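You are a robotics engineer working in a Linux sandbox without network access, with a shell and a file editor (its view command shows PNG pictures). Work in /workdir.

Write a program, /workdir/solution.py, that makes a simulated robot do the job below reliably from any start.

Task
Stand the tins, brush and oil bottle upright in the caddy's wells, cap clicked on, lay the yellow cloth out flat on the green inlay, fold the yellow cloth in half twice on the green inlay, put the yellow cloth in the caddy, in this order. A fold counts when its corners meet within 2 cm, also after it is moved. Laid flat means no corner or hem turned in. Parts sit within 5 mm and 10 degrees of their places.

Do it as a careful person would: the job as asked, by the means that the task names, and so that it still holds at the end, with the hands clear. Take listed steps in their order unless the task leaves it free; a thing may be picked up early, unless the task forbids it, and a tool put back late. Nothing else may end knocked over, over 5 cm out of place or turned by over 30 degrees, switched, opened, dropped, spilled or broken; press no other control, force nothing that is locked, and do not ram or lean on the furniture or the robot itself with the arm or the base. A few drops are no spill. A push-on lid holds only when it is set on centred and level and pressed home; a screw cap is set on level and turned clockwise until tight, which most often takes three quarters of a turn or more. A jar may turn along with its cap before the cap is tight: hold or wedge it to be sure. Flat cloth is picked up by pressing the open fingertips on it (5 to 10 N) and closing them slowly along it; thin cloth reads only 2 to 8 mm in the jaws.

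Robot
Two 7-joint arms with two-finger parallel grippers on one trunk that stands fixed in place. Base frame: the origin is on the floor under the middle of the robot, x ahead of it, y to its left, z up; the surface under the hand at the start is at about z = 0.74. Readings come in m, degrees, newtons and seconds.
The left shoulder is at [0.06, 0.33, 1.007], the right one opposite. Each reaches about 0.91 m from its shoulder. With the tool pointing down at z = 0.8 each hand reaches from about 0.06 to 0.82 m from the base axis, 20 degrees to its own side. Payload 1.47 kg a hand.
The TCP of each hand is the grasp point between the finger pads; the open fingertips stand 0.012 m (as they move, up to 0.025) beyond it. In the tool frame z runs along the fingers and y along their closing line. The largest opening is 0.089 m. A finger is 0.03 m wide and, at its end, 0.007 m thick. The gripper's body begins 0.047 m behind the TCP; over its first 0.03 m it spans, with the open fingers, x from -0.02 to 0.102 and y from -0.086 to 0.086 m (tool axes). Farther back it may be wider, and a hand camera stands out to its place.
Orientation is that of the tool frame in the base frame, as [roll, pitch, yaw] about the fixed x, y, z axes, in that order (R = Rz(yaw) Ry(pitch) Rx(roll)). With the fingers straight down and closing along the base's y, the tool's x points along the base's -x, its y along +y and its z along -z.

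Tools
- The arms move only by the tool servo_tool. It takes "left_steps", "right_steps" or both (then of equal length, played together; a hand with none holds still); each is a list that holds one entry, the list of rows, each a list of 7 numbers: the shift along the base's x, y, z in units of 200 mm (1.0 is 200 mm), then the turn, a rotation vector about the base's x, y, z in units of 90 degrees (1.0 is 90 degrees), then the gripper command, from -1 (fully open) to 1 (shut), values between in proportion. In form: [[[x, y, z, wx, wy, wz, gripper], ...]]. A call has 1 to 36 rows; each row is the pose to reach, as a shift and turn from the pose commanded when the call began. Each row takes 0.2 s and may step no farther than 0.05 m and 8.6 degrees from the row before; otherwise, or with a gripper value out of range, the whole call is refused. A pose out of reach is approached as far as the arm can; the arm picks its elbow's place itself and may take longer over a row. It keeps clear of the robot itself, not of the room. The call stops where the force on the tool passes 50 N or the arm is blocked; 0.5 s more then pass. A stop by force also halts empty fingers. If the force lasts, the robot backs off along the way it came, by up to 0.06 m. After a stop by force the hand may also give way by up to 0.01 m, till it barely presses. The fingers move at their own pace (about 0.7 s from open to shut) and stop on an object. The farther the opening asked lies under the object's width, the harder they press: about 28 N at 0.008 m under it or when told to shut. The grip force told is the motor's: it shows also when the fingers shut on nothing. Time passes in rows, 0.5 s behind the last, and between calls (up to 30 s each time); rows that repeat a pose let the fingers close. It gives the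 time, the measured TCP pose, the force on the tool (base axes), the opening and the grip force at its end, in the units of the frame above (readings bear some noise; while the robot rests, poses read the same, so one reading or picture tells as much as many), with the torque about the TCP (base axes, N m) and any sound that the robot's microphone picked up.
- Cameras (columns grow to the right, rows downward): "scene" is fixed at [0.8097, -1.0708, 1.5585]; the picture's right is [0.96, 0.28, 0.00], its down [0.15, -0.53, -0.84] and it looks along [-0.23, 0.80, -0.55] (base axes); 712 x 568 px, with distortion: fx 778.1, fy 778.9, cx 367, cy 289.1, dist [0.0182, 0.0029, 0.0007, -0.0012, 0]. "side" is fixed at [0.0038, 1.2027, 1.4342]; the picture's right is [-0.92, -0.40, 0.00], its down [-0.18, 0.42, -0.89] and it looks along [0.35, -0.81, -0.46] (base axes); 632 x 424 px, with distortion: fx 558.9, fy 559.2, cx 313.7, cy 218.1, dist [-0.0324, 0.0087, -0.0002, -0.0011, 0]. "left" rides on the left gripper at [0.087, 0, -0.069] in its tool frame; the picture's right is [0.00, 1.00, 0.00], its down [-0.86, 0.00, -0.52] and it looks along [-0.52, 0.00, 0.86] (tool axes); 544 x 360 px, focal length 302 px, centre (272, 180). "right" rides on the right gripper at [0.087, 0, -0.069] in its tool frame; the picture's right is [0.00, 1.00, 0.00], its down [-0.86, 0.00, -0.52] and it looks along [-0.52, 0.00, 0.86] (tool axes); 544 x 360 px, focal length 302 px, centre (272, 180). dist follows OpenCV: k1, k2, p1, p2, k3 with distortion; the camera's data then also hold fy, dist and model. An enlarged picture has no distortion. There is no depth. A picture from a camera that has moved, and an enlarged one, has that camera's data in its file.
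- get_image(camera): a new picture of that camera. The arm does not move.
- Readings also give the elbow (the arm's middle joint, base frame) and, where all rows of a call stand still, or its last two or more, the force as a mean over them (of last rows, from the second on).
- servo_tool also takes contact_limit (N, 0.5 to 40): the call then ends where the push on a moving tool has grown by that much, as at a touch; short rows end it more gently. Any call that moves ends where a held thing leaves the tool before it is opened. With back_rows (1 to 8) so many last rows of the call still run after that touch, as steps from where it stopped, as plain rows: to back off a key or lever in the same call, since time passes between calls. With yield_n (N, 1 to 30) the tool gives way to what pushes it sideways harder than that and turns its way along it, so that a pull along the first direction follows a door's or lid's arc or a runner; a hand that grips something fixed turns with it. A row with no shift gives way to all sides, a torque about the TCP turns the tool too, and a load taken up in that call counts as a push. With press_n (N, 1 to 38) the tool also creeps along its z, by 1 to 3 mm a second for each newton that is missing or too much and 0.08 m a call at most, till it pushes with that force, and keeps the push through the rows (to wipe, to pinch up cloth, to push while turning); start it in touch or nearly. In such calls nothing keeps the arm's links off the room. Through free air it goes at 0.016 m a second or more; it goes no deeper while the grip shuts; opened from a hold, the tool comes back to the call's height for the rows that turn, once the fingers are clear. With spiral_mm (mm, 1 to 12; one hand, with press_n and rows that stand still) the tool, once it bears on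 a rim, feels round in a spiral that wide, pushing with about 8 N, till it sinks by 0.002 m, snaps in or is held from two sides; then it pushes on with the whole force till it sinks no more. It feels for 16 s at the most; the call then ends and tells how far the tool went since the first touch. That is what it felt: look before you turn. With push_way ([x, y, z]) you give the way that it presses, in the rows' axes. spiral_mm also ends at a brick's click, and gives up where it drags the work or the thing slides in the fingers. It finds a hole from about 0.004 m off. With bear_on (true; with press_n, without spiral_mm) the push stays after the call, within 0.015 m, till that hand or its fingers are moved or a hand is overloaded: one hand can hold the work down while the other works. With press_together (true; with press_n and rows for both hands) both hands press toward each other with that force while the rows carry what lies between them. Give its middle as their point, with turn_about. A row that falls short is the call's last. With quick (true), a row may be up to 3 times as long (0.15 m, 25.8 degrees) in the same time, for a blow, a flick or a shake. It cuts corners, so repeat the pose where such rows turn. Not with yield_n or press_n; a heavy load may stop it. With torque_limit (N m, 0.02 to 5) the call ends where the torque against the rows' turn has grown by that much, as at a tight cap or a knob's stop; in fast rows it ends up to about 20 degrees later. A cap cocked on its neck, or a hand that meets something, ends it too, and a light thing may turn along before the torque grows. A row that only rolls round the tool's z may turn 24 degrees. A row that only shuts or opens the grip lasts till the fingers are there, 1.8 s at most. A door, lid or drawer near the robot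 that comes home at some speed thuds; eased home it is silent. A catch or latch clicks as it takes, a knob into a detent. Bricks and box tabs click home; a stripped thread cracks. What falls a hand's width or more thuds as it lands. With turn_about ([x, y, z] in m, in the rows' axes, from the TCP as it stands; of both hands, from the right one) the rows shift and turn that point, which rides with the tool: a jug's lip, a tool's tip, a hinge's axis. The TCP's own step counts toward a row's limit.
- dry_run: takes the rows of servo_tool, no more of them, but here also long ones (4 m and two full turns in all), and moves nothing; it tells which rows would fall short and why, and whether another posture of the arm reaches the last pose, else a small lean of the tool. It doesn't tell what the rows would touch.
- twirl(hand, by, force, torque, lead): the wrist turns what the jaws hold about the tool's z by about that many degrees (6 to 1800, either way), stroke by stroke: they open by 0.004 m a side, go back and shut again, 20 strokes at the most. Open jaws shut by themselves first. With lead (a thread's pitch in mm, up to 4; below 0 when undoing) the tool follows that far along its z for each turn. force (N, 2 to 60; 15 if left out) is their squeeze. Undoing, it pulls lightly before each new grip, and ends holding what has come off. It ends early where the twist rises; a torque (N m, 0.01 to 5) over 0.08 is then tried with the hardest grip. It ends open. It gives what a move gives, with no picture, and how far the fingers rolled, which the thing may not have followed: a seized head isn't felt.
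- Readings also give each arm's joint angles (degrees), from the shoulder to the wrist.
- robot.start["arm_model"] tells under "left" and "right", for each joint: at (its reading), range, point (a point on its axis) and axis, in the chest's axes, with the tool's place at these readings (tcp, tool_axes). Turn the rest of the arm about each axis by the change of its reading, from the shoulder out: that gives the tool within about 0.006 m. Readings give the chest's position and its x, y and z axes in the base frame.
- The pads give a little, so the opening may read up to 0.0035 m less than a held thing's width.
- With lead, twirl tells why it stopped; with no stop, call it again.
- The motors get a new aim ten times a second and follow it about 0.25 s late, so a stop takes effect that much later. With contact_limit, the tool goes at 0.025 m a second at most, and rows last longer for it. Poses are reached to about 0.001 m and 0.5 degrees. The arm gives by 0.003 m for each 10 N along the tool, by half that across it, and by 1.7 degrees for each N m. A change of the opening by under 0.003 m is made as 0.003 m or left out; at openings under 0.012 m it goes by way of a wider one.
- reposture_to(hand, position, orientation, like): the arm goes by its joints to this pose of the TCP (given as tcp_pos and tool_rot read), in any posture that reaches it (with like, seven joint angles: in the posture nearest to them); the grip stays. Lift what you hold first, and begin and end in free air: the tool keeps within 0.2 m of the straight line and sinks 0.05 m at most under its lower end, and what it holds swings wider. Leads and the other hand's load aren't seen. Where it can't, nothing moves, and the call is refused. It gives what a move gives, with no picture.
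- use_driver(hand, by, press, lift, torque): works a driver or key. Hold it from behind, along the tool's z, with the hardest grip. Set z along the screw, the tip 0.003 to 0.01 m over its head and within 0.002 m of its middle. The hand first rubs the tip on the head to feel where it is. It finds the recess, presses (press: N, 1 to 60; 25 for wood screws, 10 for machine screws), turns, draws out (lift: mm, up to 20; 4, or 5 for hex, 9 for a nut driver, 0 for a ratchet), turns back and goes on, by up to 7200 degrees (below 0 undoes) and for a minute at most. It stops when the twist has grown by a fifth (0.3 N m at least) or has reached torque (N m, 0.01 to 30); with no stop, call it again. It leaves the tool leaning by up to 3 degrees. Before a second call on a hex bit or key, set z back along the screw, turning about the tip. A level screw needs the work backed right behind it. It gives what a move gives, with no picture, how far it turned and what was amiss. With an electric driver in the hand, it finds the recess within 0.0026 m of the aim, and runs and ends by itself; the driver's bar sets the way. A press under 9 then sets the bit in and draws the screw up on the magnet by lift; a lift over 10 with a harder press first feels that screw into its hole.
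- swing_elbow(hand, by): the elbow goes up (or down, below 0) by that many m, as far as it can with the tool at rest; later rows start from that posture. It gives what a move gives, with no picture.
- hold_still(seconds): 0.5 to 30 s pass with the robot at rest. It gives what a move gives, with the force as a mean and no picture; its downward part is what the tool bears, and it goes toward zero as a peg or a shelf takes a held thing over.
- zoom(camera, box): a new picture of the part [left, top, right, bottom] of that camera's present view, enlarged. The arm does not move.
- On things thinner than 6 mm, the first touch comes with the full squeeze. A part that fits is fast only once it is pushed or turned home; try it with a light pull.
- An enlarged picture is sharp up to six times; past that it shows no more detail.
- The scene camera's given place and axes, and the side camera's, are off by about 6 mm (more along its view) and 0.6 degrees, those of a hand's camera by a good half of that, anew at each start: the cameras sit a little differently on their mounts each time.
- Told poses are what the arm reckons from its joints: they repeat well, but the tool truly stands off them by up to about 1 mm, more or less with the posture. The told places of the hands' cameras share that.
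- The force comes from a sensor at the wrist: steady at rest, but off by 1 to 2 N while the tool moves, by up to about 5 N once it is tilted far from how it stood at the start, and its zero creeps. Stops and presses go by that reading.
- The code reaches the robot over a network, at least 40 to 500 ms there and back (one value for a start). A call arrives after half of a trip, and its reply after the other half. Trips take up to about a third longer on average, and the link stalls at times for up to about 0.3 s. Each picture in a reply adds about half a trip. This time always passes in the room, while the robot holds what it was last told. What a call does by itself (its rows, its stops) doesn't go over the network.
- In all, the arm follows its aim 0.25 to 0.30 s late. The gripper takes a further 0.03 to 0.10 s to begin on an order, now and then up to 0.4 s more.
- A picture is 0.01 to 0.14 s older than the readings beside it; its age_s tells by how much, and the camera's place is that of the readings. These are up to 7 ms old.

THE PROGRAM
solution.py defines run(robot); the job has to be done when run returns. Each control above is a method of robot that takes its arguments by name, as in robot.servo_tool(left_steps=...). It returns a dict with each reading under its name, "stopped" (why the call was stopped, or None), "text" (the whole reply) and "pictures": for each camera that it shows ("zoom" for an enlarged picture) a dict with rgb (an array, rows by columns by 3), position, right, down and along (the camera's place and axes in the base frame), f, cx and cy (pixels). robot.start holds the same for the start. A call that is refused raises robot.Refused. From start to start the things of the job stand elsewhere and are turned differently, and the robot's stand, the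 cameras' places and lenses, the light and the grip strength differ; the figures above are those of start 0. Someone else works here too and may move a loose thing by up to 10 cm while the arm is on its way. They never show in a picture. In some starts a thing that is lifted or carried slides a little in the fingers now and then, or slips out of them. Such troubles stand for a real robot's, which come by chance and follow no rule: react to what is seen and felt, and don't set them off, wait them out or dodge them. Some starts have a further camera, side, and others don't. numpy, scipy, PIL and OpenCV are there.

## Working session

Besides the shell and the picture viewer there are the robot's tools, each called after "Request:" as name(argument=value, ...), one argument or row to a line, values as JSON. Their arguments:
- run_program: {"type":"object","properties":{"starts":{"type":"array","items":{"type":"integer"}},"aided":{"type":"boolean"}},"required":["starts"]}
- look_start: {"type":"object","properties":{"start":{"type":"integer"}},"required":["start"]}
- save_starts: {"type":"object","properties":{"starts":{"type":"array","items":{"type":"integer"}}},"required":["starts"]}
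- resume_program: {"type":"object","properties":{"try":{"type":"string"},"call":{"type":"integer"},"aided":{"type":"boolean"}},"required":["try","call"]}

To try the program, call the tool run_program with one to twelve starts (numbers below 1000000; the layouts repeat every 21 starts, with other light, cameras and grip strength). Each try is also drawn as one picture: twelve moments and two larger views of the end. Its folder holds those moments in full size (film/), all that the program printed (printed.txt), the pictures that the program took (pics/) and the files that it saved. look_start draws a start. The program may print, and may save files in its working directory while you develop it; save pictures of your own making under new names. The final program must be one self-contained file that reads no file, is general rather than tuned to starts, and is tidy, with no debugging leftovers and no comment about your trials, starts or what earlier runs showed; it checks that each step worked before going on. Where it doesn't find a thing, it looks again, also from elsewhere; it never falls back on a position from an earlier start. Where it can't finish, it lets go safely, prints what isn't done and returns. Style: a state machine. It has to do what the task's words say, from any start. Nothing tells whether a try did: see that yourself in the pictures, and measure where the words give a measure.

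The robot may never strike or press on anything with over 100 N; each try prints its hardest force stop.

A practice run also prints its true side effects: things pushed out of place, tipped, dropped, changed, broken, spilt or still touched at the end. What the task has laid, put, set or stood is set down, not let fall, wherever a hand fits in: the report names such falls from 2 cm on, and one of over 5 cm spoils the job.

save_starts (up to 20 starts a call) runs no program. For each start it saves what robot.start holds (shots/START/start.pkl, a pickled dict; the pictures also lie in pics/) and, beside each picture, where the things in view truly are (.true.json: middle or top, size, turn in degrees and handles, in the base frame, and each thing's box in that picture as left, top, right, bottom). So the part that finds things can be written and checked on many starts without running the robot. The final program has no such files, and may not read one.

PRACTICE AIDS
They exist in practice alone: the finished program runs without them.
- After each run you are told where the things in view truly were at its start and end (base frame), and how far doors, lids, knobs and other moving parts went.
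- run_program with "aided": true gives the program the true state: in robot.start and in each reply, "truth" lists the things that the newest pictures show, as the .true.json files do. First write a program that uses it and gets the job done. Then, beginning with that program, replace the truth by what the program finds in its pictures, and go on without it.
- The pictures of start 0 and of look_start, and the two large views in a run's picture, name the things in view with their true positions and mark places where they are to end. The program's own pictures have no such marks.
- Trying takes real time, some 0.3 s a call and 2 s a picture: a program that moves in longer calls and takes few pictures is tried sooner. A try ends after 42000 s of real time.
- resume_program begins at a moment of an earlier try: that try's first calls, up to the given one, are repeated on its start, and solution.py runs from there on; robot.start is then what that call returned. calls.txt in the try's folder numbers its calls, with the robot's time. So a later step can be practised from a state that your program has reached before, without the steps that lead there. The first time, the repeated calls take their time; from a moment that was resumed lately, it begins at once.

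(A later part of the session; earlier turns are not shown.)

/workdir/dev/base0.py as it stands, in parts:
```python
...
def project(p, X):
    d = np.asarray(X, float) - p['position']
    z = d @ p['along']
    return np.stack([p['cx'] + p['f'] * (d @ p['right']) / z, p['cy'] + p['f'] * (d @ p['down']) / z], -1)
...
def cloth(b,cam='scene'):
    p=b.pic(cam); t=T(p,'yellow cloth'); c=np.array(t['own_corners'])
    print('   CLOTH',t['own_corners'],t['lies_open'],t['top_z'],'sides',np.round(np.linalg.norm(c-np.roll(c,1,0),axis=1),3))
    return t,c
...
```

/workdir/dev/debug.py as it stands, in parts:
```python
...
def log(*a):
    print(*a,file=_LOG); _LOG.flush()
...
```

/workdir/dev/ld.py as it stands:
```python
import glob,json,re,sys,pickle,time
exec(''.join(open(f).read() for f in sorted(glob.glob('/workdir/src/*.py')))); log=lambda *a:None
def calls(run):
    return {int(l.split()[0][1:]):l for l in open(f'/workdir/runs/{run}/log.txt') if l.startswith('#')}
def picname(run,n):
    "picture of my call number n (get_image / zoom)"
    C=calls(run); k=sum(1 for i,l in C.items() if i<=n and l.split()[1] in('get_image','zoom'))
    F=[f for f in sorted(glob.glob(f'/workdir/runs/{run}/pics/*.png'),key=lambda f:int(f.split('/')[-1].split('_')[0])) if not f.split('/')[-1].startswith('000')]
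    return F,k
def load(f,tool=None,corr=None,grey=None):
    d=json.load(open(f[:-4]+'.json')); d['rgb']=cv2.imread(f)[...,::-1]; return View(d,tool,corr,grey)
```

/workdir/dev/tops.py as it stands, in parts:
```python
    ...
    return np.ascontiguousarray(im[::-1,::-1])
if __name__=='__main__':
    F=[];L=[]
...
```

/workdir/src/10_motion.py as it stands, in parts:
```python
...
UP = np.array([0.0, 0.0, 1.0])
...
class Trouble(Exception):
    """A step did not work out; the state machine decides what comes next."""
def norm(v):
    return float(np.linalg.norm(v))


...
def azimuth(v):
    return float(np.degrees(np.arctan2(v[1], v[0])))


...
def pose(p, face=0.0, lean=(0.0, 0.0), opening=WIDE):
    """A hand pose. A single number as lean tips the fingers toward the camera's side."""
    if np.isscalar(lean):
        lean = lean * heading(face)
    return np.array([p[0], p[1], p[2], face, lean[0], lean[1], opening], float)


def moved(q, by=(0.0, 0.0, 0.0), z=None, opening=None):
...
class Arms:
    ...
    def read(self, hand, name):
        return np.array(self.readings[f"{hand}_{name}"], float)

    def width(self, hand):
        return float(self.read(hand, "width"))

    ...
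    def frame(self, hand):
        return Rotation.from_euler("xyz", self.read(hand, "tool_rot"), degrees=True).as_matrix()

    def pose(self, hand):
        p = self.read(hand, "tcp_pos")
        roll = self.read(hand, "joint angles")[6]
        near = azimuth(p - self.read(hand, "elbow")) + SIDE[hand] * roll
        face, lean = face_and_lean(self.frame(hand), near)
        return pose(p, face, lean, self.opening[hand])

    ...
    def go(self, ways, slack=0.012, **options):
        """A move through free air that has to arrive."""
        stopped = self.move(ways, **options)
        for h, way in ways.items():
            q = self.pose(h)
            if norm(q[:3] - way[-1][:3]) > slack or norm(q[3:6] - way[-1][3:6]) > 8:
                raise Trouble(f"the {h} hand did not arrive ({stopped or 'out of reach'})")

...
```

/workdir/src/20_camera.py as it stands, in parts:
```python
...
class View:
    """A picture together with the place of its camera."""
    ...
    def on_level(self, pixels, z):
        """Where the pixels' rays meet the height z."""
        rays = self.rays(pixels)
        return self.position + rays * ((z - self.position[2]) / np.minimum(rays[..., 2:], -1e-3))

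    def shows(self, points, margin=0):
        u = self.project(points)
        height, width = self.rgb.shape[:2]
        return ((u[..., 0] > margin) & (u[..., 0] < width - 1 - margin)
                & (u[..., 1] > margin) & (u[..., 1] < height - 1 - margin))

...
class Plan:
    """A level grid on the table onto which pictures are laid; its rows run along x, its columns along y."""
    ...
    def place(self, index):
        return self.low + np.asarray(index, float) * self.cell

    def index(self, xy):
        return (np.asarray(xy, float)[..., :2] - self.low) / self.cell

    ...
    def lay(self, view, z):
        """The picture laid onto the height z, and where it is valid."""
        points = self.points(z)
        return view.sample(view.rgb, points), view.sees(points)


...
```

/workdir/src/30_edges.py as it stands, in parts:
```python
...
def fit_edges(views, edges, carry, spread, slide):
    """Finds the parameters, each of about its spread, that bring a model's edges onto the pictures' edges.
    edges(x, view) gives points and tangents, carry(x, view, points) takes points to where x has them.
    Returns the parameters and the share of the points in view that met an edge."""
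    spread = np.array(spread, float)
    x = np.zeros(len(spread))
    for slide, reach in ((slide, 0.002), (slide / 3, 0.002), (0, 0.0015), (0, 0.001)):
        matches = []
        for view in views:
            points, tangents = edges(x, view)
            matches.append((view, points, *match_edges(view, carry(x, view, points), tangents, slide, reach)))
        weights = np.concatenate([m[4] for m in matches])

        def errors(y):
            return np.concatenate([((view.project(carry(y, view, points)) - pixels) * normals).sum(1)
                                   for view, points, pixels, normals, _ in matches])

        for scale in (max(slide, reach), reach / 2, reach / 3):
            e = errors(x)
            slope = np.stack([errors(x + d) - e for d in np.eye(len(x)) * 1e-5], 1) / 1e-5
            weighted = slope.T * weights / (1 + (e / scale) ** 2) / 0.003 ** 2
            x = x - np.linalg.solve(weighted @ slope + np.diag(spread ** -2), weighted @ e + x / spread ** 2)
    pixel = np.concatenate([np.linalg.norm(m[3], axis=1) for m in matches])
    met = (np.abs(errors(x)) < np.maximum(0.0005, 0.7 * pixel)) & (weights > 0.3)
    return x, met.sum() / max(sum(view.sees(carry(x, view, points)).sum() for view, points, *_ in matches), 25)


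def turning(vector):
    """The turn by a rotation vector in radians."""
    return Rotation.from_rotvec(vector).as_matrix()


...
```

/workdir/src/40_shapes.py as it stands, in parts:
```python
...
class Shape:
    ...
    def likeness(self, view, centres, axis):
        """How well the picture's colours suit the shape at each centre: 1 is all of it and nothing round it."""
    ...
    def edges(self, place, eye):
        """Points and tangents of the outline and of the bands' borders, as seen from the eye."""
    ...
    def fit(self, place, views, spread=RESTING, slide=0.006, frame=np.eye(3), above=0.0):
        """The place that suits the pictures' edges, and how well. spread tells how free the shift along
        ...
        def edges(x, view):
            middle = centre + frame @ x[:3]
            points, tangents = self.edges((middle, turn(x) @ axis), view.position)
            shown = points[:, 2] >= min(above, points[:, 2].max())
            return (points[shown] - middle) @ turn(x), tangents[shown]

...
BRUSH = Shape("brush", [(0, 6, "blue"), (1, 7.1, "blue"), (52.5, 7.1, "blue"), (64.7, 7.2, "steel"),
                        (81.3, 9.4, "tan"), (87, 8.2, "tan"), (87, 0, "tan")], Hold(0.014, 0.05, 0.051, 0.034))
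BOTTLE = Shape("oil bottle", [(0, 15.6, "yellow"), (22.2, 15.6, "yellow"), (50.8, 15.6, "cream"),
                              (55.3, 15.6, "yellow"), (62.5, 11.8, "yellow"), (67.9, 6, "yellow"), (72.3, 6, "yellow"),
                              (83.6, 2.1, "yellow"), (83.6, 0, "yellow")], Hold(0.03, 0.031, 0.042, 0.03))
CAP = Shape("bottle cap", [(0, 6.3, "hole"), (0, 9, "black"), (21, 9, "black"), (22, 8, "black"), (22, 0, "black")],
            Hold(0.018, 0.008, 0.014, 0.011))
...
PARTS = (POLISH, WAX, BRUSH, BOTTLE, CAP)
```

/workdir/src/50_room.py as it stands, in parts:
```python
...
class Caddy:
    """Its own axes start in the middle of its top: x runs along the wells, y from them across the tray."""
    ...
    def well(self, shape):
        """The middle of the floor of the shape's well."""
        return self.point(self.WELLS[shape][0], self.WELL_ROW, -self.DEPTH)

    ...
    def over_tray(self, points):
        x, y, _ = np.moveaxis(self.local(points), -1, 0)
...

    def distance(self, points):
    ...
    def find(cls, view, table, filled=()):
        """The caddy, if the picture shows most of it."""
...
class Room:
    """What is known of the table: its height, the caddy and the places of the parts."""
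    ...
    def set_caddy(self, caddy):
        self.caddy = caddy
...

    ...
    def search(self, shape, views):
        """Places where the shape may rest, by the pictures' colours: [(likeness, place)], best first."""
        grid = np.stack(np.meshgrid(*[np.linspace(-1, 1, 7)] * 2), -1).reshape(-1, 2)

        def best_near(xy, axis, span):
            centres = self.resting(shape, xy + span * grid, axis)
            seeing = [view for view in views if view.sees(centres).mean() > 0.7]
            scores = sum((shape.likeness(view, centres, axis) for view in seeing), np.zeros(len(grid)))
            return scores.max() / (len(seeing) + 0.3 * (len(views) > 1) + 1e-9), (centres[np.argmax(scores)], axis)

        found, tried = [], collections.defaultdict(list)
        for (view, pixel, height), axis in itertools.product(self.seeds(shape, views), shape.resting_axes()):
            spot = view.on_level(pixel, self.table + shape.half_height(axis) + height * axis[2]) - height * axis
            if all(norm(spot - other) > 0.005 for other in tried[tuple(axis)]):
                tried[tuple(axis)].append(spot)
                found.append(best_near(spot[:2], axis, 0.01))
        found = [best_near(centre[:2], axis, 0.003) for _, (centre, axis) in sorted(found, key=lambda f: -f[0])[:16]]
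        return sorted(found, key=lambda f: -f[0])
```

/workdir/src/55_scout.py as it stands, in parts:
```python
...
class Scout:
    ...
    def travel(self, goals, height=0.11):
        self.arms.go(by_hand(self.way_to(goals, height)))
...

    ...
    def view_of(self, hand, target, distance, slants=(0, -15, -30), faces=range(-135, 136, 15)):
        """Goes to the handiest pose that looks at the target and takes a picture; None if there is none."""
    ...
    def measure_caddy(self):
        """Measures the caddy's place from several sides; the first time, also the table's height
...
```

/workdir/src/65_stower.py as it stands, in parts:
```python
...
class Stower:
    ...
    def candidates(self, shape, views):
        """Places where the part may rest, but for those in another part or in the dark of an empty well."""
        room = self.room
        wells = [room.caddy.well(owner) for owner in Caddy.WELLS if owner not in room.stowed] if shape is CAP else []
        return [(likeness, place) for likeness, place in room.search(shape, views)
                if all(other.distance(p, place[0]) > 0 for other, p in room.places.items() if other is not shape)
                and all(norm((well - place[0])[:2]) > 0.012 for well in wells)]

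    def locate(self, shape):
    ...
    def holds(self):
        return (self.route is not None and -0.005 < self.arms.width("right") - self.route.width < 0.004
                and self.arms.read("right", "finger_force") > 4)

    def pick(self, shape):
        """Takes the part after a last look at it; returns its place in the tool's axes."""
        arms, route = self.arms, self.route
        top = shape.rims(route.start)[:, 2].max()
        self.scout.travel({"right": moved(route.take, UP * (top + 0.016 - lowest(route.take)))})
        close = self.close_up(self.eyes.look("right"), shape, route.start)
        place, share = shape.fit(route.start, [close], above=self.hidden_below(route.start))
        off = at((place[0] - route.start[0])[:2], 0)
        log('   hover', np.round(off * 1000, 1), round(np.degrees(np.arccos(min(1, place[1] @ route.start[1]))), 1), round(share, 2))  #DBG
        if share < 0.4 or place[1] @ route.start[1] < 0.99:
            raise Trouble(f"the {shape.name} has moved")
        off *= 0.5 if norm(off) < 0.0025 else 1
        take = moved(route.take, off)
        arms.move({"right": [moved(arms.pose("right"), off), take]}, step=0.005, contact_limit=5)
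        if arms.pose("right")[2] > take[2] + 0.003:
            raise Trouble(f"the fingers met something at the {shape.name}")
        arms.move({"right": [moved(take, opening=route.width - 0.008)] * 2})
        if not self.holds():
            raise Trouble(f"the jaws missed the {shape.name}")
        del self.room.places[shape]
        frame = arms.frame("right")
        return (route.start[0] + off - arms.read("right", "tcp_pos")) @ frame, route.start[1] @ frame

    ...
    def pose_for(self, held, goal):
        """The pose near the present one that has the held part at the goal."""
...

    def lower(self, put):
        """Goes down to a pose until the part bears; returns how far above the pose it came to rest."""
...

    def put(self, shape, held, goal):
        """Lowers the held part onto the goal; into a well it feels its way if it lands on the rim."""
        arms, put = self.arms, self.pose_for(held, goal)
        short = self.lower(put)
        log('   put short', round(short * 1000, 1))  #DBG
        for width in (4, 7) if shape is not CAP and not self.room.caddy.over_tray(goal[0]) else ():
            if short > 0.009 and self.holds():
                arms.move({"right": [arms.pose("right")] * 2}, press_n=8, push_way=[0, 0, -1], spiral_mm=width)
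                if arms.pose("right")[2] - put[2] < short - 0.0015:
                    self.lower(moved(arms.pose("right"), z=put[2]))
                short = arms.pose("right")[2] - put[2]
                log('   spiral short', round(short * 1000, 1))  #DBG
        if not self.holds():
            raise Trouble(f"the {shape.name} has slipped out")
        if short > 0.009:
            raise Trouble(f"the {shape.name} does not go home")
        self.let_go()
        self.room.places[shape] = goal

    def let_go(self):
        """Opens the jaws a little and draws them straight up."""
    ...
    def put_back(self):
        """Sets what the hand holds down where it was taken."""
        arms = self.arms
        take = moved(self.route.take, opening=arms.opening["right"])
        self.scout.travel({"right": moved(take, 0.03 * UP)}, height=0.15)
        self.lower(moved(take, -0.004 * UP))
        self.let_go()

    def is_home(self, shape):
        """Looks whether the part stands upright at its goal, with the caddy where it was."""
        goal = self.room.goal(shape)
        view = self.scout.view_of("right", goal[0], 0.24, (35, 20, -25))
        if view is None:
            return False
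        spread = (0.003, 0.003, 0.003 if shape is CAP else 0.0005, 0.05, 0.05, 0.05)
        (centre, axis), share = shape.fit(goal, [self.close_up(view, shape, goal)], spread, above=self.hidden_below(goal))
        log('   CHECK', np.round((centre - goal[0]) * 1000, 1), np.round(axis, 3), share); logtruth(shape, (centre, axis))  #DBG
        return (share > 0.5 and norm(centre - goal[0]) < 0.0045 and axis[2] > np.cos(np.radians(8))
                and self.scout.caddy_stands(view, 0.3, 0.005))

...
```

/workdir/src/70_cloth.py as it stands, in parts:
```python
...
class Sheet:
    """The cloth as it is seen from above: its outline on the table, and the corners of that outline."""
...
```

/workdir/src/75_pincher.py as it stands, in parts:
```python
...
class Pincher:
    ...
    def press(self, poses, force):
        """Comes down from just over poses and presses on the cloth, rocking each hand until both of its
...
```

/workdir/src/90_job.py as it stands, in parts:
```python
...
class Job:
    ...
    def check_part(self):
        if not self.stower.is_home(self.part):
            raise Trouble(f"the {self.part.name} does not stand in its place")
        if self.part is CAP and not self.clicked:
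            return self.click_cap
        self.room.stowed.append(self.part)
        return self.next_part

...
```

View /tmp/a.png

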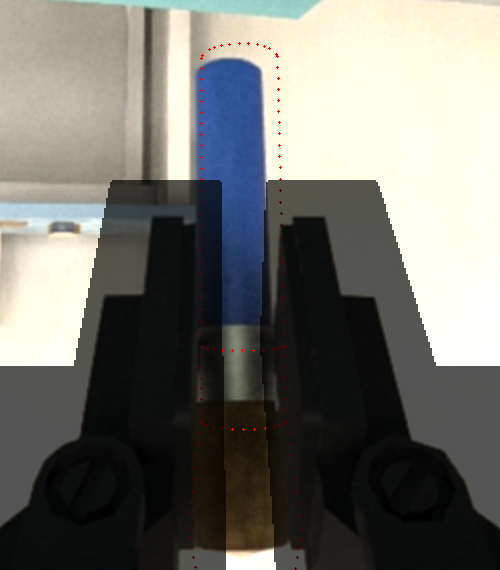

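```bash
cd /workdir; python3 - <<'E'
import glob,re,collections
R=collections.defaultdict(list)
for d in sorted(glob.glob('runs/061*')+glob.glob('runs/010*')):
    part=None;cur=None
    for l in open(d+'/log.txt'):
        if l.startswith('====='): part=' '.join(l.split()[2:-1])
        if 'route' in l[:10]: goal='W' if l.strip().endswith('[0. 0. 1.]') else 't'
        if l.startswith('   held'): cur=f"{d.split('start')[1]}{goal}:{l.split()[-1]}"
        if l.startswith('   put short'): R[part].append(cur+'/'+str(round(float(l.split()[-1]))))
        if l.startswith('   spiral short'): R[part][-1]+='>'+str(round(float(l.split()[-1])))
for k,v in R.items(): print(k,' '.join(v))
E
awk '/===== locate_part bottle cap/{f=1} f' runs/061_start16/log.txt | grep -v -E "^#" | cut -c1-170 | head -48; sed -n 1,16p runs/061_start16/log.txt | grep -E "caddy|TROUBLE"
```

```text
polish 1W:0.8/0 10W:0.85/0 14W:0.56/0 15W:0.94/0 20W:0.67/0 5W:0.99/0
wax 1W:0.89/0 10W:0.97/0 14W:0.98/0 15W:0.93/-1 20W:0.61/0 5W:0.97/0
 1t:0.72/0 1W:0.68/1 10t:0.8/0 10W:0.62/1 14t:0.95/0 14W:0.93/0 15t:0.73/0 15W:0.69/0 20t:0.53/16 20t:0.56/1 20t:0.37/0 20W:0.37/0 5t:0.92/0 5W:0.81/-2
oil 1W:0.58/0 10W:0.69/1 14W:0.87/0 15W:0.23/0 20W:0.82/0 5W:0.8/-1
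bottle 1t:1.0/0 1W:0.52/0 10t:0.44/0 10W:0.52/1 14t:0.44/0 14W:0.48/0 20t:0.96/-1 20W:0.48/2 5t:0.36/-1 5W:0.36/1
polish tin 13W:0.45/0 14W:0.81/0 16W:0.89/0 18W:0.89/0 20W:0.93/0 21W:0.41/0 22W:0.76/0 26W:0.92/0 4W:0.89/0 6W:0.75/0 7W:0.4/0 8W:0.63/0
wax tin 13W:0.72/0 14W:0.55/0 16W:0.95/0 18W:0.64/0 20W:0.46/0 21W:0.9/0 22W:0.52/0 26W:0.99/0 4W:0.93/0 6W:0.97/-1 7W:0.4/0 8W:0.73/3
brush 13t:0.3/0 13W:0.71/-1 14t:0.94/0 14W:0.65/-1 16t:0.6/-2 16W:0.67/-1 18t:0.88/0 18W:1.0/0 20t:0.45/12 20W:0.85/2 21t:0.37/0 21W:0.68/0 22t:0.9/0 22W:0.7/0 26t:0.47/-1 26W:0.51/-1 4t:0.95/0 4W:0.38/0 6t:0.3/0 6W:0.63/-1 7t:0.4/0 7W:0.57/0 8W:0.13/25>-2
oil bottle 13W:0.94/0 14W:0.86/0 16t:0.97/0 16W:0.39/0 18W:0.78/0 20W:0.84/0 21W:0.95/0 22W:0.88/0 26W:0.43/0 4W:0.48/0 6W:0.66/-1 7W:0.41/-1
bottle cap 13t:0.2/0 13W:0.52/-1 14t:0.44/0 14W:0.52/0 16t:0.48/0 16W:0.48/-1 18t:0.76/0 18W:0.52/0 20t:1.0/0 20W:0.48/0 21t:0.6/0 21W:0.52/-1 22t:1.0/0 22W:0.52/1 26t:0.28/0 26W:0.52/3 4t:0.28/0 4W:0.52/1 6t:0.44/0 6W:0.52/1 7t:0.48/0 7W:0.48/-2
===== locate_part bottle cap 158
   locate bottle cap [ 0.4593 -0.2711  0.7491] [1.   0.02 0.  ] 1.0 0.87
      vs truth [ 0.3 -1.1  0.1] truth [0.459, -0.27, 0.749] -179.0 90
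   chamfer 0.05
   hollow [-1.   -0.02 -0.  ] 0.19 0.93
===== take_part bottle cap 166
   route bottle cap take [0.459, -0.271, 0.767, 0.971, 0.0, 0.0, 0.04] put [0.648, -0.238, 0.772, 120.0, 0.0, -0.0, 0.03] way z [0.802, 0.802] [-0.5   0.87  0.  ]
   hover [0.4 0.3 0. ] 0.3 0.9
===== carry_part bottle cap 173
   held [-0.5 -0.  -1.1] 0.0 0.48
      vs truth [-0.4  0.4 -0.7] truth [0.649, -0.238, 0.784] -127.0 90
      vs truth [-0.1 -0.1  0.5] truth [0.649, -0.238, 0.784] -127.0 90
===== put_part bottle cap 176
   put short -0.2
===== locate_part bottle cap 180
   locate bottle cap [ 0.647  -0.2403  0.7541] [-0.5   0.86 -0.  ] 0.96 0.85
      vs truth [-0.  -0.3  0.1] truth [0.647, -0.24, 0.754] -150.0 90
   chamfer 0.04
   hollow [ 0.5  -0.86  0.  ] 0.16 1.0
===== take_part bottle cap 187
   route bottle cap take [0.64, -0.229, 0.774, -59.812, 26.148, -44.948, 0.04] put [0.685, -0.387, 0.837, -105.0, 9.835, 36.705, 0.03] way z [0.804, 0.862, 0.862, 0.862] 
   hover [ 0.1 -0.3  0. ] 0.1 0.94
===== carry_part bottle cap 193
   held [-0.1 -0.  -0.2] 0.2 0.48
      vs truth [-0.4 -0.2 -0.9] truth [0.691, -0.369, 0.849] -117.0 0
      vs truth [-0.4 -0.2 -0.7] truth [0.691, -0.369, 0.849] -117.0 0
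===== put_part bottle cap 197
   put short -0.8
===== check_part bottle cap 201
   CHECK [ 1.6 -0.2  0.3] [-0.    -0.002  1.   ] 0.9591836734693877
      vs truth [ 0.9 -0.5  0.4] truth [0.691, -0.368, 0.823] -118.0 0
   caddy check [5.3 0.3 0. ] 0.01 0.48
TROUBLE the bottle cap does not stand in its place
===== search_part bottle cap 204
   caddy check [-0.1  1.1  0. ] -0.09 0.61
   survey 1 bottle cap [(np.float64(0.51), [0.709, -0.382, 0.777])]
===== locate_part bottle cap 209
TROUBLE the bottle cap or a thing near it is not where it was seen
===== search_part bottle cap 211
   caddy check [0.2 0.9 0. ] -0.14 0.67
   survey 1 bottle cap [(np.float64(0.51), [0.709, -0.382, 0.777])]
===== locate_part bottle cap 215
TROUBLE the bottle cap or a thing near it is not where it was seen
===== search_part bottle cap 217
   caddy check [-0.   1.4  0. ] -0.08 0.66
   survey 1 bottle cap [(np.float64(0.52), [0.709, -0.382, 0.777])]
===== locate_part bottle cap 221
TROUBLE the bottle cap or a thing near it is not where it was seen
   caddy [ 0.65103949 -0.27461674  0.76597547] -180.0633937840548 0.40239410681399634 [ 0.00400253 -0.00064037  0.00261976  0.00303392  0.00524332  0.0017447 ]
TROUBLE the views of the caddy do not agree
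```

```bash
cd /workdir; cat >> dev/ld.py <<'E'
def pic(run,n):
    F,k=picname(run,n); return F[k-1]
def lastpose(run,n,h='R'):
    C=calls(run)
    for i in range(n,0,-1):
        m=re.search(' '+h+r'(\[[^]]*\])(\[[^]]*\]) F\[[^]]*\] w([\d.]+)',C.get(i,''))
        if m: return np.array(eval(m.group(1))+eval(m.group(2))+[float(m.group(3))],float)
def caddy_of(run):
    L=[l for l in open(f'/workdir/runs/{run}/log.txt') if l.startswith('   caddy [') and not l.strip().endswith('[]')][-1]
    v=[float(x) for x in re.findall(r'-?\d+\.\d*(?:e-?\d+)?',L)]
    return Caddy(v[:3],v[3]),np.array(v[5:11])
E
cat > /tmp/t.py <<'E'
exec(open('/workdir/dev/ld.py').read())
o=[cv2.imread(pic('061_start20',n)) for n in (89,90)]+[cv2.imread(pic('061_start16',n)) for n in (203,204)]
print([pic('061_start20',n) for n in (89,90)],[calls('061_start16')[n][:60] for n in (202,203,204)])
cv2.imwrite('/tmp/a.png',np.vstack([np.hstack(o[:2]),np.hstack(o[2:])]))
E
python3 /tmp/t.py; python3 - <<'E'
import glob,re,collections
for d in sorted(glob.glob('/workdir/runs/061*')):
    R=collections.defaultdict(list)
    for l in open(d+'/log.txt'):
        t=l.split()
        if not t: continue
        if t[0]=='locate': R['loc'].append(f'{float(t[-2])*100:.0f}/{float(t[-1])*100:.0f}')
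        if t[0]=='hover': R['hov'].append(f'{float(t[-1])*100:.0f}')
        if t[0]=='CHECK': R['chk'].append(f'{float(t[-1])*100:.0f}')
        if t[:2]==['caddy','check']:
            v=[float(x) for x in re.findall(r'-?\d+\.\d*',l)]; R['cad'].append(f'{v[-1]*100:.0f}/{(v[0]**2+v[1]**2)**.5:.0f}')
        if t[0]=='left': R['left'].append(f'{float(t[2])*100:.0f}')
    print(d.split('start')[1],' | '.join(k+' '+' '.join(v[:8]) for k,v in R.items()))
E
```

```text
['/workdir/runs/061_start20/pics/109_right.png', '/workdir/runs/061_start20/pics/110_zoom.png'] ['#202 servo_tool t=398.0 real2  n8 R[0.6669, -0.4085, 0.9564]', "#203 get_image t=None real1 {'camera': 'right'}\n", "#204 zoom t=None real1 {'camera': 'right', 'box': [209, 144,"]
13 cad 100/0 72/0 77/0 76/1 67/1 80/1 80/1 83/0 | loc 100/98 100/97 94/84 94/93 99/84 100/82 96/74 | hov 86 84 92 96 96 100 100 | chk 73 93 95 94 96 96 | left 79
14 cad 83/0 78/0 77/1 80/0 55/1 75/0 81/1 | loc 100/100 100/100 93/93 93/97 100/94 98/69 96/89 | hov 88 84 80 94 92 100 100 | chk 73 89 87 94 100 100 | left 82
16 cad 65/0 75/1 77/1 68/0 63/1 54/0 48/5 61/1 | loc 100/99 87/99 59/83 91/98 100/88 69/74 69/88 100/87 | hov 86 89 91 89 93 68 69 90 | chk 79 86 96 92 96
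18 cad 96/0 78/1 71/0 75/0 58/2 71/0 81/1 70/3 | loc 100/99 96/100 98/99 90/96 99/93 98/87 100/86 | hov 80 92 95 90 91 100 100 | chk 85 89 89 87 98 98 | left 82
20 cad 98/0 77/0 93/0 96/0 75/0 90/1 63/1 94/1 | loc 100/100 100/97 100/98 100/98 76/53 92/91 99/92 99/92 | hov 88 4 81 80 68 79 95 96 | chk 73 88 98 90 100 100 | left 66
21 cad 82/0 78/0 82/1 74/0 65/0 76/1 82/1 | loc 100/99 100/99 92/94 95/98 97/80 100/91 100/67 | hov 83 80 96 96 95 100 100 | chk 77 90 95 94 100 100 | left 67
22 cad 89/0 78/1 74/1 72/1 59/1 74/0 70/0 53/1 | loc 100/99 78/98 92/96 92/98 100/82 88/87 98/76 | hov 84 89 95 90 91 99 100 | chk 71 88 90 94 98 96 | left 74
26 cad 92/0 79/1 73/1 86/1 66/0 86/1 79/1 | loc 100/99 100/98 97/92 88/96 99/92 100/85 94/86 | hov 85 86 93 98 93 98 94 | chk 89 89 89 90 96 100 | left 64
4 cad 99/0 79/1 76/1 83/1 73/0 71/1 68/1 68/2 | loc 100/99 100/97 96/83 96/96 100/91 100/78 96/93 | hov 81 73 97 94 93 98 100 | chk 73 88 92 92 100 100 | left 40
6 cad 99/1 75/2 79/1 72/0 64/2 88/0 87/0 85/1 | loc 89/100 100/99 95/98 94/99 96/92 100/73 98/84 | hov 69 78 95 73 94 100 96 | chk 77 88 97 92 98 100 | left 83
7 cad 100/0 80/1 72/1 77/0 70/1 90/1 86/0 84/0 | loc 100/99 100/97 61/88 94/96 99/88 100/93 100/95 | hov 70 81 95 93 93 100 100 | chk 86 86 99 93 100 100 | left 85
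8 cad 96/0 79/0 76/0 94/0 89/1 97/0 96/0 99/0 | loc 95/99 100/100 95/99 91/97 93/97 | hov 68 86 49 91 94 | chk 80 90
```

View /tmp/a.png

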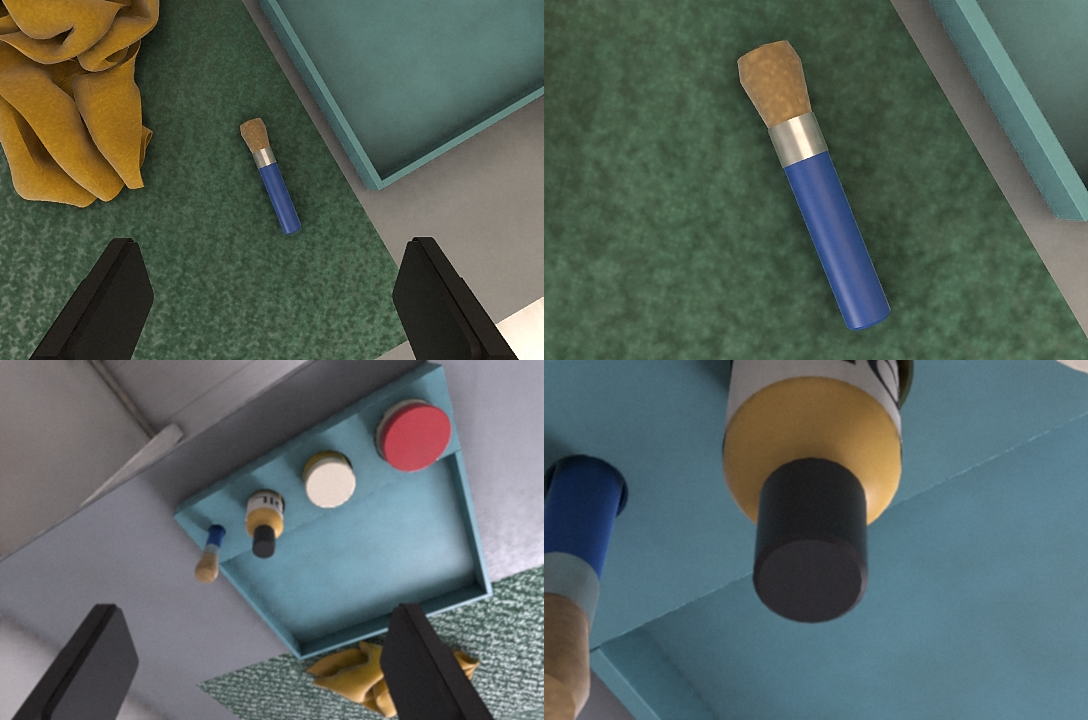

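```bash
cd /workdir; cat > /tmp/t.py <<'E'
exec(open('/workdir/dev/ld.py').read())
run='061_start20'; cad,corr=caddy_of(run); room=Room(); room.set_caddy(cad); room.table=cad.top[2]-0.026
q=lastpose(run,89); V=load(pic(run,89),q,corr,np.array([130.,120,112])); Z=load(pic(run,90),q,corr,np.array([130.,120,112]))
found=room.search(BRUSH,[V])
for l,p in found[:8]:
    s,sh=BRUSH.fit(p,[Z]); print(round(l,2),p[0].round(4),round(azimuth(p[1])),'->',s[0].round(4),round(azimuth(s[1]),1),round(sh,2),round(float(BRUSH.likeness(Z,s[0][None],s[1])[0]),2))
run='061_start16'; cad,corr=caddy_of(run); q=lastpose(run,203); V=load(pic(run,203),q,corr)
for sl in (0.004,0.002,0.001,0):
    c,sh,_=cad.fit([V],sl,PARTS[:4],(0.004,0.004,0.0002,0.016)); print(sl,((c.top-cad.top)*1000).round(1),round(sh,2))
im=cv2.resize(V.rgb[...,::-1],None,fx=2,fy=2)
for u in V.project(cad.top+cad.edges(PARTS[:4])[0]@cad.frame.T): cv2.circle(im,tuple((u*2+0.5).astype(int)),1,(0,0,255),-1)
cv2.imwrite('/tmp/a.png',im[:,250:])
E
python3 /tmp/t.py
```

```text
Traceback (most recent call last):
  File "/tmp/t.py", line 3, in <module>
    q=lastpose(run,89); V=load(pic(run,89),q,corr,np.array([130.,120,112])); Z=load(pic(run,90),q,corr,np.array([130.,120,112]))
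                          ~~~~^^^^^^^^^^^^^^^^^^^^^^^^^^^^^^^^^^^^^^^^^^^^^
  File "<string>", line 11, in load
  File "<string>", line 355, in __init__
  File "<string>", line 361, in correct
  File "scipy/spatial/transform/_rotation.pyx", line 1280, in scipy.spatial.transform._rotation.Rotation.from_rotvec
ValueError: Expected `rot_vec` to have shape (3,) or (N, 3), got (1,)
```

```bash
cd /workdir; python3 - <<'E'
s=open('dev/ld.py').read()
s=s.replace('''    L=[l for l in open(f'/workdir/runs/{run}/log.txt') if l.startswith('   caddy [') and not l.strip().endswith('[]')][-1]
''','''    L=[l for l in re.findall(r'   caddy \\[[^]]*\\][^[]*\\[[^]]*\\]',open(f'/workdir/runs/{run}/log.txt').read()) if not l.endswith('[]')][-1]
''')
open('dev/ld.py','w').write(s)
E
python3 /tmp/t.py
```

```text
0.81 [ 0.4694 -0.0801  0.748 ] -15 -> [ 0.4687 -0.0749  0.748 ] -16.3 0.4 0.52
0.67 [ 0.469  -0.0799  0.748 ] 0 -> [ 0.4679 -0.0769  0.748 ] -1.6 0.49 0.68
0.53 [ 0.4324 -0.0718  0.748 ] 165 -> [ 0.4338 -0.0743  0.748 ] 171.4 0.76 0.56
0.51 [ 0.4328 -0.0766  0.748 ] 180 -> [ 0.4333 -0.0766  0.748 ] 176.0 0.54 0.53
0.31 [ 0.4424 -0.0814  0.748 ] -165 -> [ 0.4422 -0.0836  0.748 ] -164.5 0.52 0.27
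0.29 [ 0.4276 -0.0673  0.748 ] 150 -> [ 0.4363 -0.064   0.748 ] 151.3 0.41 0.22
0.27 [ 0.4681 -0.0714  0.748 ] 15 -> [ 0.4668 -0.0757  0.748 ] 16.1 0.45 0.16
0.26 [ 0.4565 -0.0849  0.748 ] -30 -> [ 0.4655 -0.0836  0.748 ] -30.9 0.39 0.17
0.004 [5.3 0.3 0. ] 0.48
0.002 [0.6 0.2 0. ] 0.64
0.001 [0.6 0.2 0. ] 0.64
0 [0.6 0.2 0. ] 0.64
```

```bash
cd /workdir; python3 - <<'E'
def sub(f,a,b):
    s=open(f).read(); assert s.count(a)==1,(f,a,s.count(a)); open(f,'w').write(s.replace(a,b))
f='src/30_edges.py'
sub(f,'''    Returns the parameters and the share of the points in view that met an edge."""
    spread = np.array(spread, float)
    x = np.zeros(len(spread))
''','''    Returns the parameters and the share of the points in view that met an edge."""
    return max((follow_edges(views, edges, carry, np.array(spread, float), first) for first in (slide, slide / 3)),
               key=lambda fit: fit[1])


def follow_edges(views, edges, carry, spread, slide):
    x = np.zeros(len(spread))
''')
f='src/50_room.py'
sub(f,'''        found = [best_near(centre[:2], axis, 0.003) for _, (centre, axis) in sorted(found, key=lambda f: -f[0])[:16]]
''','''        found = [max((best_near(centre[:2], turning(np.radians(turn) * UP) @ axis, 0.003) for turn in (0, -5, 5)), key=lambda f: f[0])
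                 for _, (centre, axis) in sorted(found, key=lambda f: -f[0])[:16]]
''')
f='src/65_stower.py'
sub(f,'''        """Places where the part may rest, but for those in another part or in the dark of an empty well."""
        room = self.room
        wells = [room.caddy.well(owner) for owner in Caddy.WELLS if owner not in room.stowed] if shape is CAP else []
        return [(likeness, place) for likeness, place in room.search(shape, views)
                if all(other.distance(p, place[0]) > 0 for other, p in room.places.items() if other is not shape)
                and all(norm((well - place[0])[:2]) > 0.012 for well in wells)]
''','''        """Places where the part may be, best first, but for those in another part or in the dark of an empty well."""
        room, goal = self.room, self.room.goal(shape)
        wells = [room.caddy.well(owner) for owner in Caddy.WELLS if owner not in room.stowed] if shape is CAP else []
        found = [(likeness, place) for likeness, place in room.search(shape, views)
                 if all(other.distance(p, place[0]) > 0 for other, p in room.places.items() if other is not shape)
                 and all(norm((well - place[0])[:2]) > 0.012 for well in wells)]
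        if shape is CAP and BOTTLE in room.stowed:
            found.append((min(CAP.likeness(view, goal[0][None], UP)[0] for view in views), goal))
        return sorted(found, key=lambda f: -f[0])
''')
sub(f,'''        return (self.route is not None and -0.005 < self.arms.width("right") - self.route.width < 0.004
                and self.arms.read("right", "finger_force") > 4)
''','''        return (self.route is not None and self.arms.opening["right"] < self.route.width
                and -0.005 < self.arms.width("right") - self.route.width < 0.004)
''')
sub(f,"if share < 0.4 or place[1] @ route.start[1] < 0.99:","if share < (0.4 if norm(off) < 0.003 else 0.6) or place[1] @ route.start[1] < 0.99:")
sub(f,'''        """Lowers the held part onto the goal; into a well it feels its way if it lands on the rim."""
        arms, put = self.arms, self.pose_for(held, goal)
''','''        """Lowers the held part onto the goal; a broad one feels its way into its well if it lands on the rim."""
        arms, put, in_tray = self.arms, self.pose_for(held, goal), self.room.caddy.over_tray(goal[0])
''')
sub(f,"for width in (4, 7) if shape is not CAP and not self.room.caddy.over_tray(goal[0]) else ():","for width in (4, 7) if shape.hold.width > 0.02 and not in_tray else ():")
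sub(f,'''        if short > 0.009:
            raise Trouble(f"the {shape.name} does not go home")''','''        if short > (0.018 if in_tray else 0.009):
            raise Trouble(f"the {shape.name} does not go home")''')
sub(f,'''        """Sets what the hand holds down where it was taken."""
        arms = self.arms
        take = moved(self.route.take, opening=arms.opening["right"])
        self.scout.travel({"right": moved(take, 0.03 * UP)}, height=0.15)
        self.lower(moved(take, -0.004 * UP))
        self.let_go()
''','''        """Takes what the hand holds back the way it came, and sets it down where it was taken."""
        now = self.arms.pose("right")
        way = [moved(q, 0.008 * UP, opening=now[6]) for q in self.route.way]
        nearest = min(range(len(way)), key=lambda k: norm((way[k] - now)[:2]))
        self.arms.go({"right": [moved(now, z=max(now[2], way[nearest][2]))] + way[nearest::-1]}, step=0.025, turn=6)
        self.lower(moved(self.route.take, -0.004 * UP, opening=now[6]))
        self.let_go()
''')
sub(f,'''    def is_home(self, shape):
        """Looks whether the part stands upright at its goal, with the caddy where it was."""
        goal = self.room.goal(shape)
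        view = self.scout.view_of("right", goal[0], 0.24, (35, 20, -25))
''','''    def is_home(self, shape, slants=(35, 20, -25)):
        """Looks whether the part stands upright at its goal, with the caddy where it was."""
        goal = self.room.goal(shape)
        view = self.scout.view_of("right", goal[0], 0.24, slants)
''')
f='src/90_job.py'
sub(f,'''        if not self.stower.is_home(self.part):
            raise Trouble(f"the {self.part.name} does not stand in its place")
''','''        if not self.stower.is_home(self.part):
            self.scout.measure_caddy()
            if not self.stower.is_home(self.part, (-25, 20)):
                raise Trouble(f"the {self.part.name} does not stand in its place")
''')
E
python3 /tmp/t.py | head -3; for s in 6 26 18 14 21; do echo == $s; awk '/===== find_inlay/{f=1} f' runs/061_start$s/log.txt | python3 -c "
import sys,re
st='';last=''
for l in sys.stdin:
    if l.startswith('====='): st=l.split()[1]
    if l.startswith('#') and 'servo' in l:
        F=[eval(x) for x in re.findall(r' F(\[[^]]*\])',l)]
        m=re.search(r'(hardest press[^|]*?\d+ N|stopped in row[^;]*|heard[^|]*)',l); t=m.group(1) if m else ''
        if (t and t!=last and 'as much as was asked' not in t) or any(max(abs(f[0]),abs(f[1]))>7 and 'press_n' not in l for f in F): print(st,re.sub(r' real\d+|servo_tool| w[\d.]+ g[\d.]+','',l.split('|')[0])[:170],t[:70])
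        if t.startswith('hardest'): last=t
" | head -6; done
```

```text
0.98 [ 0.4684 -0.0791  0.748 ] -10 -> [ 0.4676 -0.0793  0.748 ] -8.4 0.96 0.99
0.92 [ 0.469  -0.0799  0.748 ] -5 -> [ 0.4676 -0.0793  0.748 ] -8.4 0.97 0.99
0.57 [ 0.4324 -0.0738  0.748 ] 170 -> [ 0.4337 -0.0743  0.748 ] 171.6 0.8 0.57
== 6
spread_cloth #945  t=1834.4  n18 L[0.4545, 0.1334, 1.2007][-31, 31, -19] F[-0.1, -11.1, -0.3] n18 R[0.4584, -0.0984, 1.2017][55, 21, 30] F[0.1, 10.0, 0.1]
 
spread_cloth #947  t=1837.5  n6 L[0.4672, 0.0926, 1.2053][-30, 0, 0] F[0.3, -7.3, 0.2] n6 R[0.4686, -0.1138, 1.2058][55, 0, 0] F[0.3, 7.6, 1.2]
 
spread_cloth #948  t=1840.7  n12 L[0.3478, 0.0925, 0.926][-31, 0, 0] F[0.1, -8.2, 0.2] n12 R[0.3478, -0.114, 0.9261][55, 0, 0] F[0.3, 8.7, 1.4]
 
== 26
square_cloth #1070  t=1908.8  n26 L[0.5267, 0.1314, 0.7978][-34, 0, 0] F[-0.7, 0.3, 0.3] n26 R[0.8803, -0.1249, 0.8247][-34, 78, 19] F[0.6, -0.1, -0.4]  stopped in row 26 (right hand): the arm was blocked
square_cloth #1071  t=1910.2  n3 L[0.5253, 0.1316, 0.7808][-34, 0, 0] F[-0.7, 0.4, -0.4] n3 R[0.8837, -0.1222, 0.829][-34, 79, 19] F[0.2, -0.1, -0.3]  hardest press of base, trunk or arm so far: 55 N
== 18
== 14
spread_cloth #679  t=1315.5 {'contact_limit': 3} n5 L[0.4183, 0.2953, 1.2033][-81, 0, 0] F[0.4, 0.3, -0.7] n5 R[0.4183, -0.1602, 1.2029][73, 0, 0] F[-0.9, -1.3, 0.5]  stopped in row 5 (right hand): the held thing left the tool
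== 21
spread_cloth #191  t=328.4  n2 L[0.6429, 0.1882, 0.7902][34, -10, -7] F[0.4, 0.4, -1.2] n2 R[0.5375, 0.0854, 0.7911][69, 4, -2] F[0.5, 0.4, -0.3]  stopped in row 2 (left hand): the held thing left the tool
```

```bash
cd /workdir; grep -E "^   caddy " runs/061_start6/log.txt | cut -c1-100; cat > dev/sheets.py <<'E'
"montage of the looks of a run: sheets.py RUN k k k"
exec(open('/workdir/dev/ld.py').read())
def plan_of(run,k,cell=0.002):
    f=glob.glob(f'/workdir/runs/{run}/k{k:02d}_*.pkl')[0]; (views,o),t=pickle.load(open(f,'rb'))
    Vs=[]
    for d in views: v=View.__new__(View); v.__dict__.update(d); Vs.append(v)
    plan=Plan((o[0]-0.06,o[1]-0.1),(o[0]+0.54,o[1]+0.46),cell)
    return Vs,plan,o,t
if __name__=='__main__':
    out=[]
    for a in sys.argv[1:]:
        run,ks=a.split(':')
        for k in ks.split(','):
            Vs,plan,o,t=plan_of(run,int(k)); S=Sheet.find(Vs,plan,0.742); im=np.ascontiguousarray(S.picture[...,::-1])
            for c in (t['own_corners'] if t else []): cv2.circle(im,tuple(plan.index(c)[::-1].astype(int)),3,(0,0,255),1)
            im=np.ascontiguousarray(im[::-1,::-1]); cv2.putText(im,f"{run.split('start')[1]}:{k}",(3,14),0,0.5,(255,255,255),1); out.append(im)
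    while len(out)%5: out.append(0*out[0])
    cv2.imwrite('/tmp/a.png',np.vstack([np.hstack(out[i:i+5]) for i in range(0,len(out),5)]))
E
python3 dev/sheets.py 061_start6:3,4,5,7,15,16,17,18,19,20 061_start18:3,4,10,11,24; grep -h SHEET runs/061_start14/log.txt | sed -n '7,17p' | cut -c9-210
```

```text
   caddy [ 0.64845761 -0.31925474  0.76670854] -0.03985495725824498 0.9073394495412844 [ 0.00029137 
   caddy check [ 0.5 -1.2  0. ] -0.05 0.99
   caddy check [0.3 1.8 0. ] 0.11 0.75
   caddy check [ 0.2  1.2 -0. ] -0.03 0.79
   caddy check [0.1 0.2 0. ] 0.02 0.72
   caddy check [-0.5  1.7 -0. ] -0.01 0.64
   caddy check [ 0.  -0.3  0. ] -0.05 0.88
   caddy check [-0.1 -0.1  0. ] 0.07 0.87
   caddy check [ 0.1  1.2 -0. ] 0.01 0.85
 k6 area 0.998 L [414, 415] W [296, 292] short [-2, -3, 2, 2, 4, 4, 1, 3, 8, -1] over [-23, -19, -89] | open 0.99 c [[40, 19, 0], [23, 310, 11], [435, 333, 0], [447, 54, 10]] pairs [409, 413, 292, 279, 
 k7 area 1.004 L [411, 416] W [297, 294] short [1, -3, 0, 0, 2, 2, 11, 3, 1, -1] over [-16, -44, -76] | open 0.99 c [[424, 51, 14], [429, 345, 11], [20, 338, 10], [25, 56, 1]] pairs [399, 409, 294, 282,
 k8 area 1.004 L [412, 416] W [297, 293] short [0, -3, 1, 1, 3, 3, 11, 4, 2, -1] over [-19, -44, -76] | open 0.99 c [[430, 52, 13], [433, 345, 10], [23, 339, 10], [28, 55, 1]] pairs [402, 410, 293, 284,
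 k9 area 0.997 L [414, 414] W [294, 295] short [-2, -2, 3, 3, 2, 2, 0, 0, 16, 1] over [-34, 16, -97] | open 0.99 c [[74, -16, 0], [33, 277, 5], [445, 328, 2], [468, 53, 12]] pairs [400, 415, 296, 276, 5
 k10 area 0.997 L [412, 415] W [295, 295] short [0, -3, 2, 2, 2, 2, 0, 0, 16, -2] over [-40, 11, -77] | open 0.99 c [[86, -11, 0], [39, 281, 5], [449, 347, 4], [481, 71, 11]] pairs [404, 415, 296, 278, 
 k11 area 0.987 L [407, 407] W [296, 295] short [5, 5, 1, 1, 2, 2, 11, 0, -2, -1] over [-28, -39, -78] | open 0.97 c [[426, 42, 14], [434, 338, 15], [33, 346, 5], [31, 62, 7]] pairs [396, 401, 296, 284,
 k12 area 0.989 L [410, 407] W [297, 294] short [2, 5, 1, 1, 3, 3, 11, 0, 0, 3] over [-30, -42, -78] | open 0.97 c [[437, 46, 11], [431, 330, 11], [35, 346, 5], [35, 61, 7]] pairs [402, 396, 284, 285, 5
 k13 area 0.993 L [413, 413] W [292, 298] short [-1, -1, 3, 3, 1, 1, 3, 8, 19, 0] over [-48, 25, -99] | open 0.98 c [[93, -20, 5], [54, 264, 0], [456, 324, 5], [477, 50, 16]] pairs [390, 406, 287, 275, 
 k14 area 0.997 L [412, 414] W [296, 295] short [0, -2, 2, 2, 2, 2, 2, 7, 16, 0] over [-56, 13, -72] | open 0.98 c [[106, -8, 9], [62, 273, 0], [460, 351, 5], [494, 76, 13]] pairs [397, 406, 285, 277, 5
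 k15 area 0.983 L [411, 398] W [298, 295] short [3, 13, 0, 0, 1, 1, 11, 0, -1, 0] over [-35, -49, 0] | open 0.97 c [[429, 51, 7], [470, 335, 12], [88, 423, 6], [35, 144, 5]] pairs [405, 392, 287, 284, 5
 k16 area 0.987 L [412, 400] W [298, 295] short [1, 10, 0, 0, 2, 2, 12, 1, -1, -2] over [-38, -47, 0] | open 0.97 c [[433, 50, 7], [474, 331, 12], [93, 424, 6], [38, 145, 5]] pairs [406, 392, 284, 284, 
```

View /tmp/a.png

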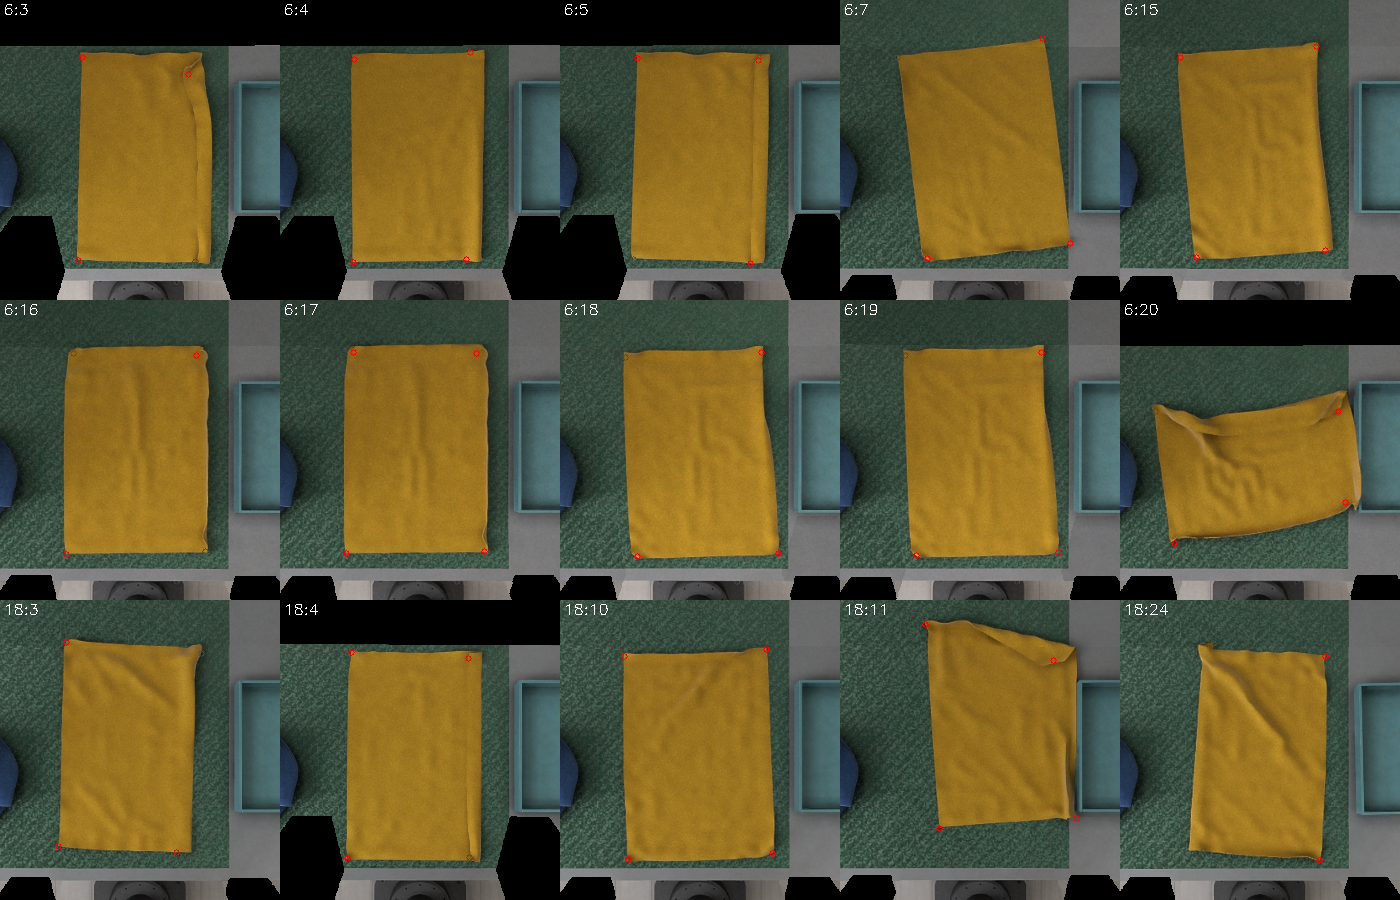

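```bash
cd /workdir; cat > dev/crn.py <<'E'
"corner crops: crn.py RUN:k,k"
exec(open('/workdir/dev/sheets.py').read().split("if __name__")[0])
rows=[]
for a in sys.argv[1:]:
    run,ks=a.split(':')
    for k in ks.split(','):
        Vs,plan,o,t=plan_of(run,int(k)); row=[]
        C=sorted(t['own_corners'],key=lambda c:(225+45-azimuth(np.array(c)-np.mean(t['own_corners'],0)))%360)
        for c in C:
            P=Plan(np.array(c[:2])-0.035,np.array(c[:2])+0.035,0.0004)
            V=next((v for v in Vs if v.shows(np.array([c]),4)[0]),Vs[0]); im=np.ascontiguousarray(P.lay(V,0.742)[0][...,::-1])
            cv2.circle(im,tuple(P.index(V.on_level(V.project(np.array(c)),0.742))[::-1].astype(int)),3,(0,0,255),1)
            im=np.ascontiguousarray(im[::-1,::-1]); cv2.putText(im,f"{run.split('start')[1]}:{k} z{(c[2]-0.741)*1000:.0f}",(3,14),0,0.45,(255,255,255),1); row.append(im[:174,:174])
        rows.append(np.hstack(row))
if len(rows)%2: rows.append(0*rows[0])
cv2.imwrite('/tmp/a.png',np.vstack([np.hstack(rows[i:i+2]) for i in range(0,len(rows),2)]))
E
python3 dev/crn.py 061_start14:5,6,7,9,11,13 061_start7:5,7 061_start20:13,15
```

```text
(no output)
```

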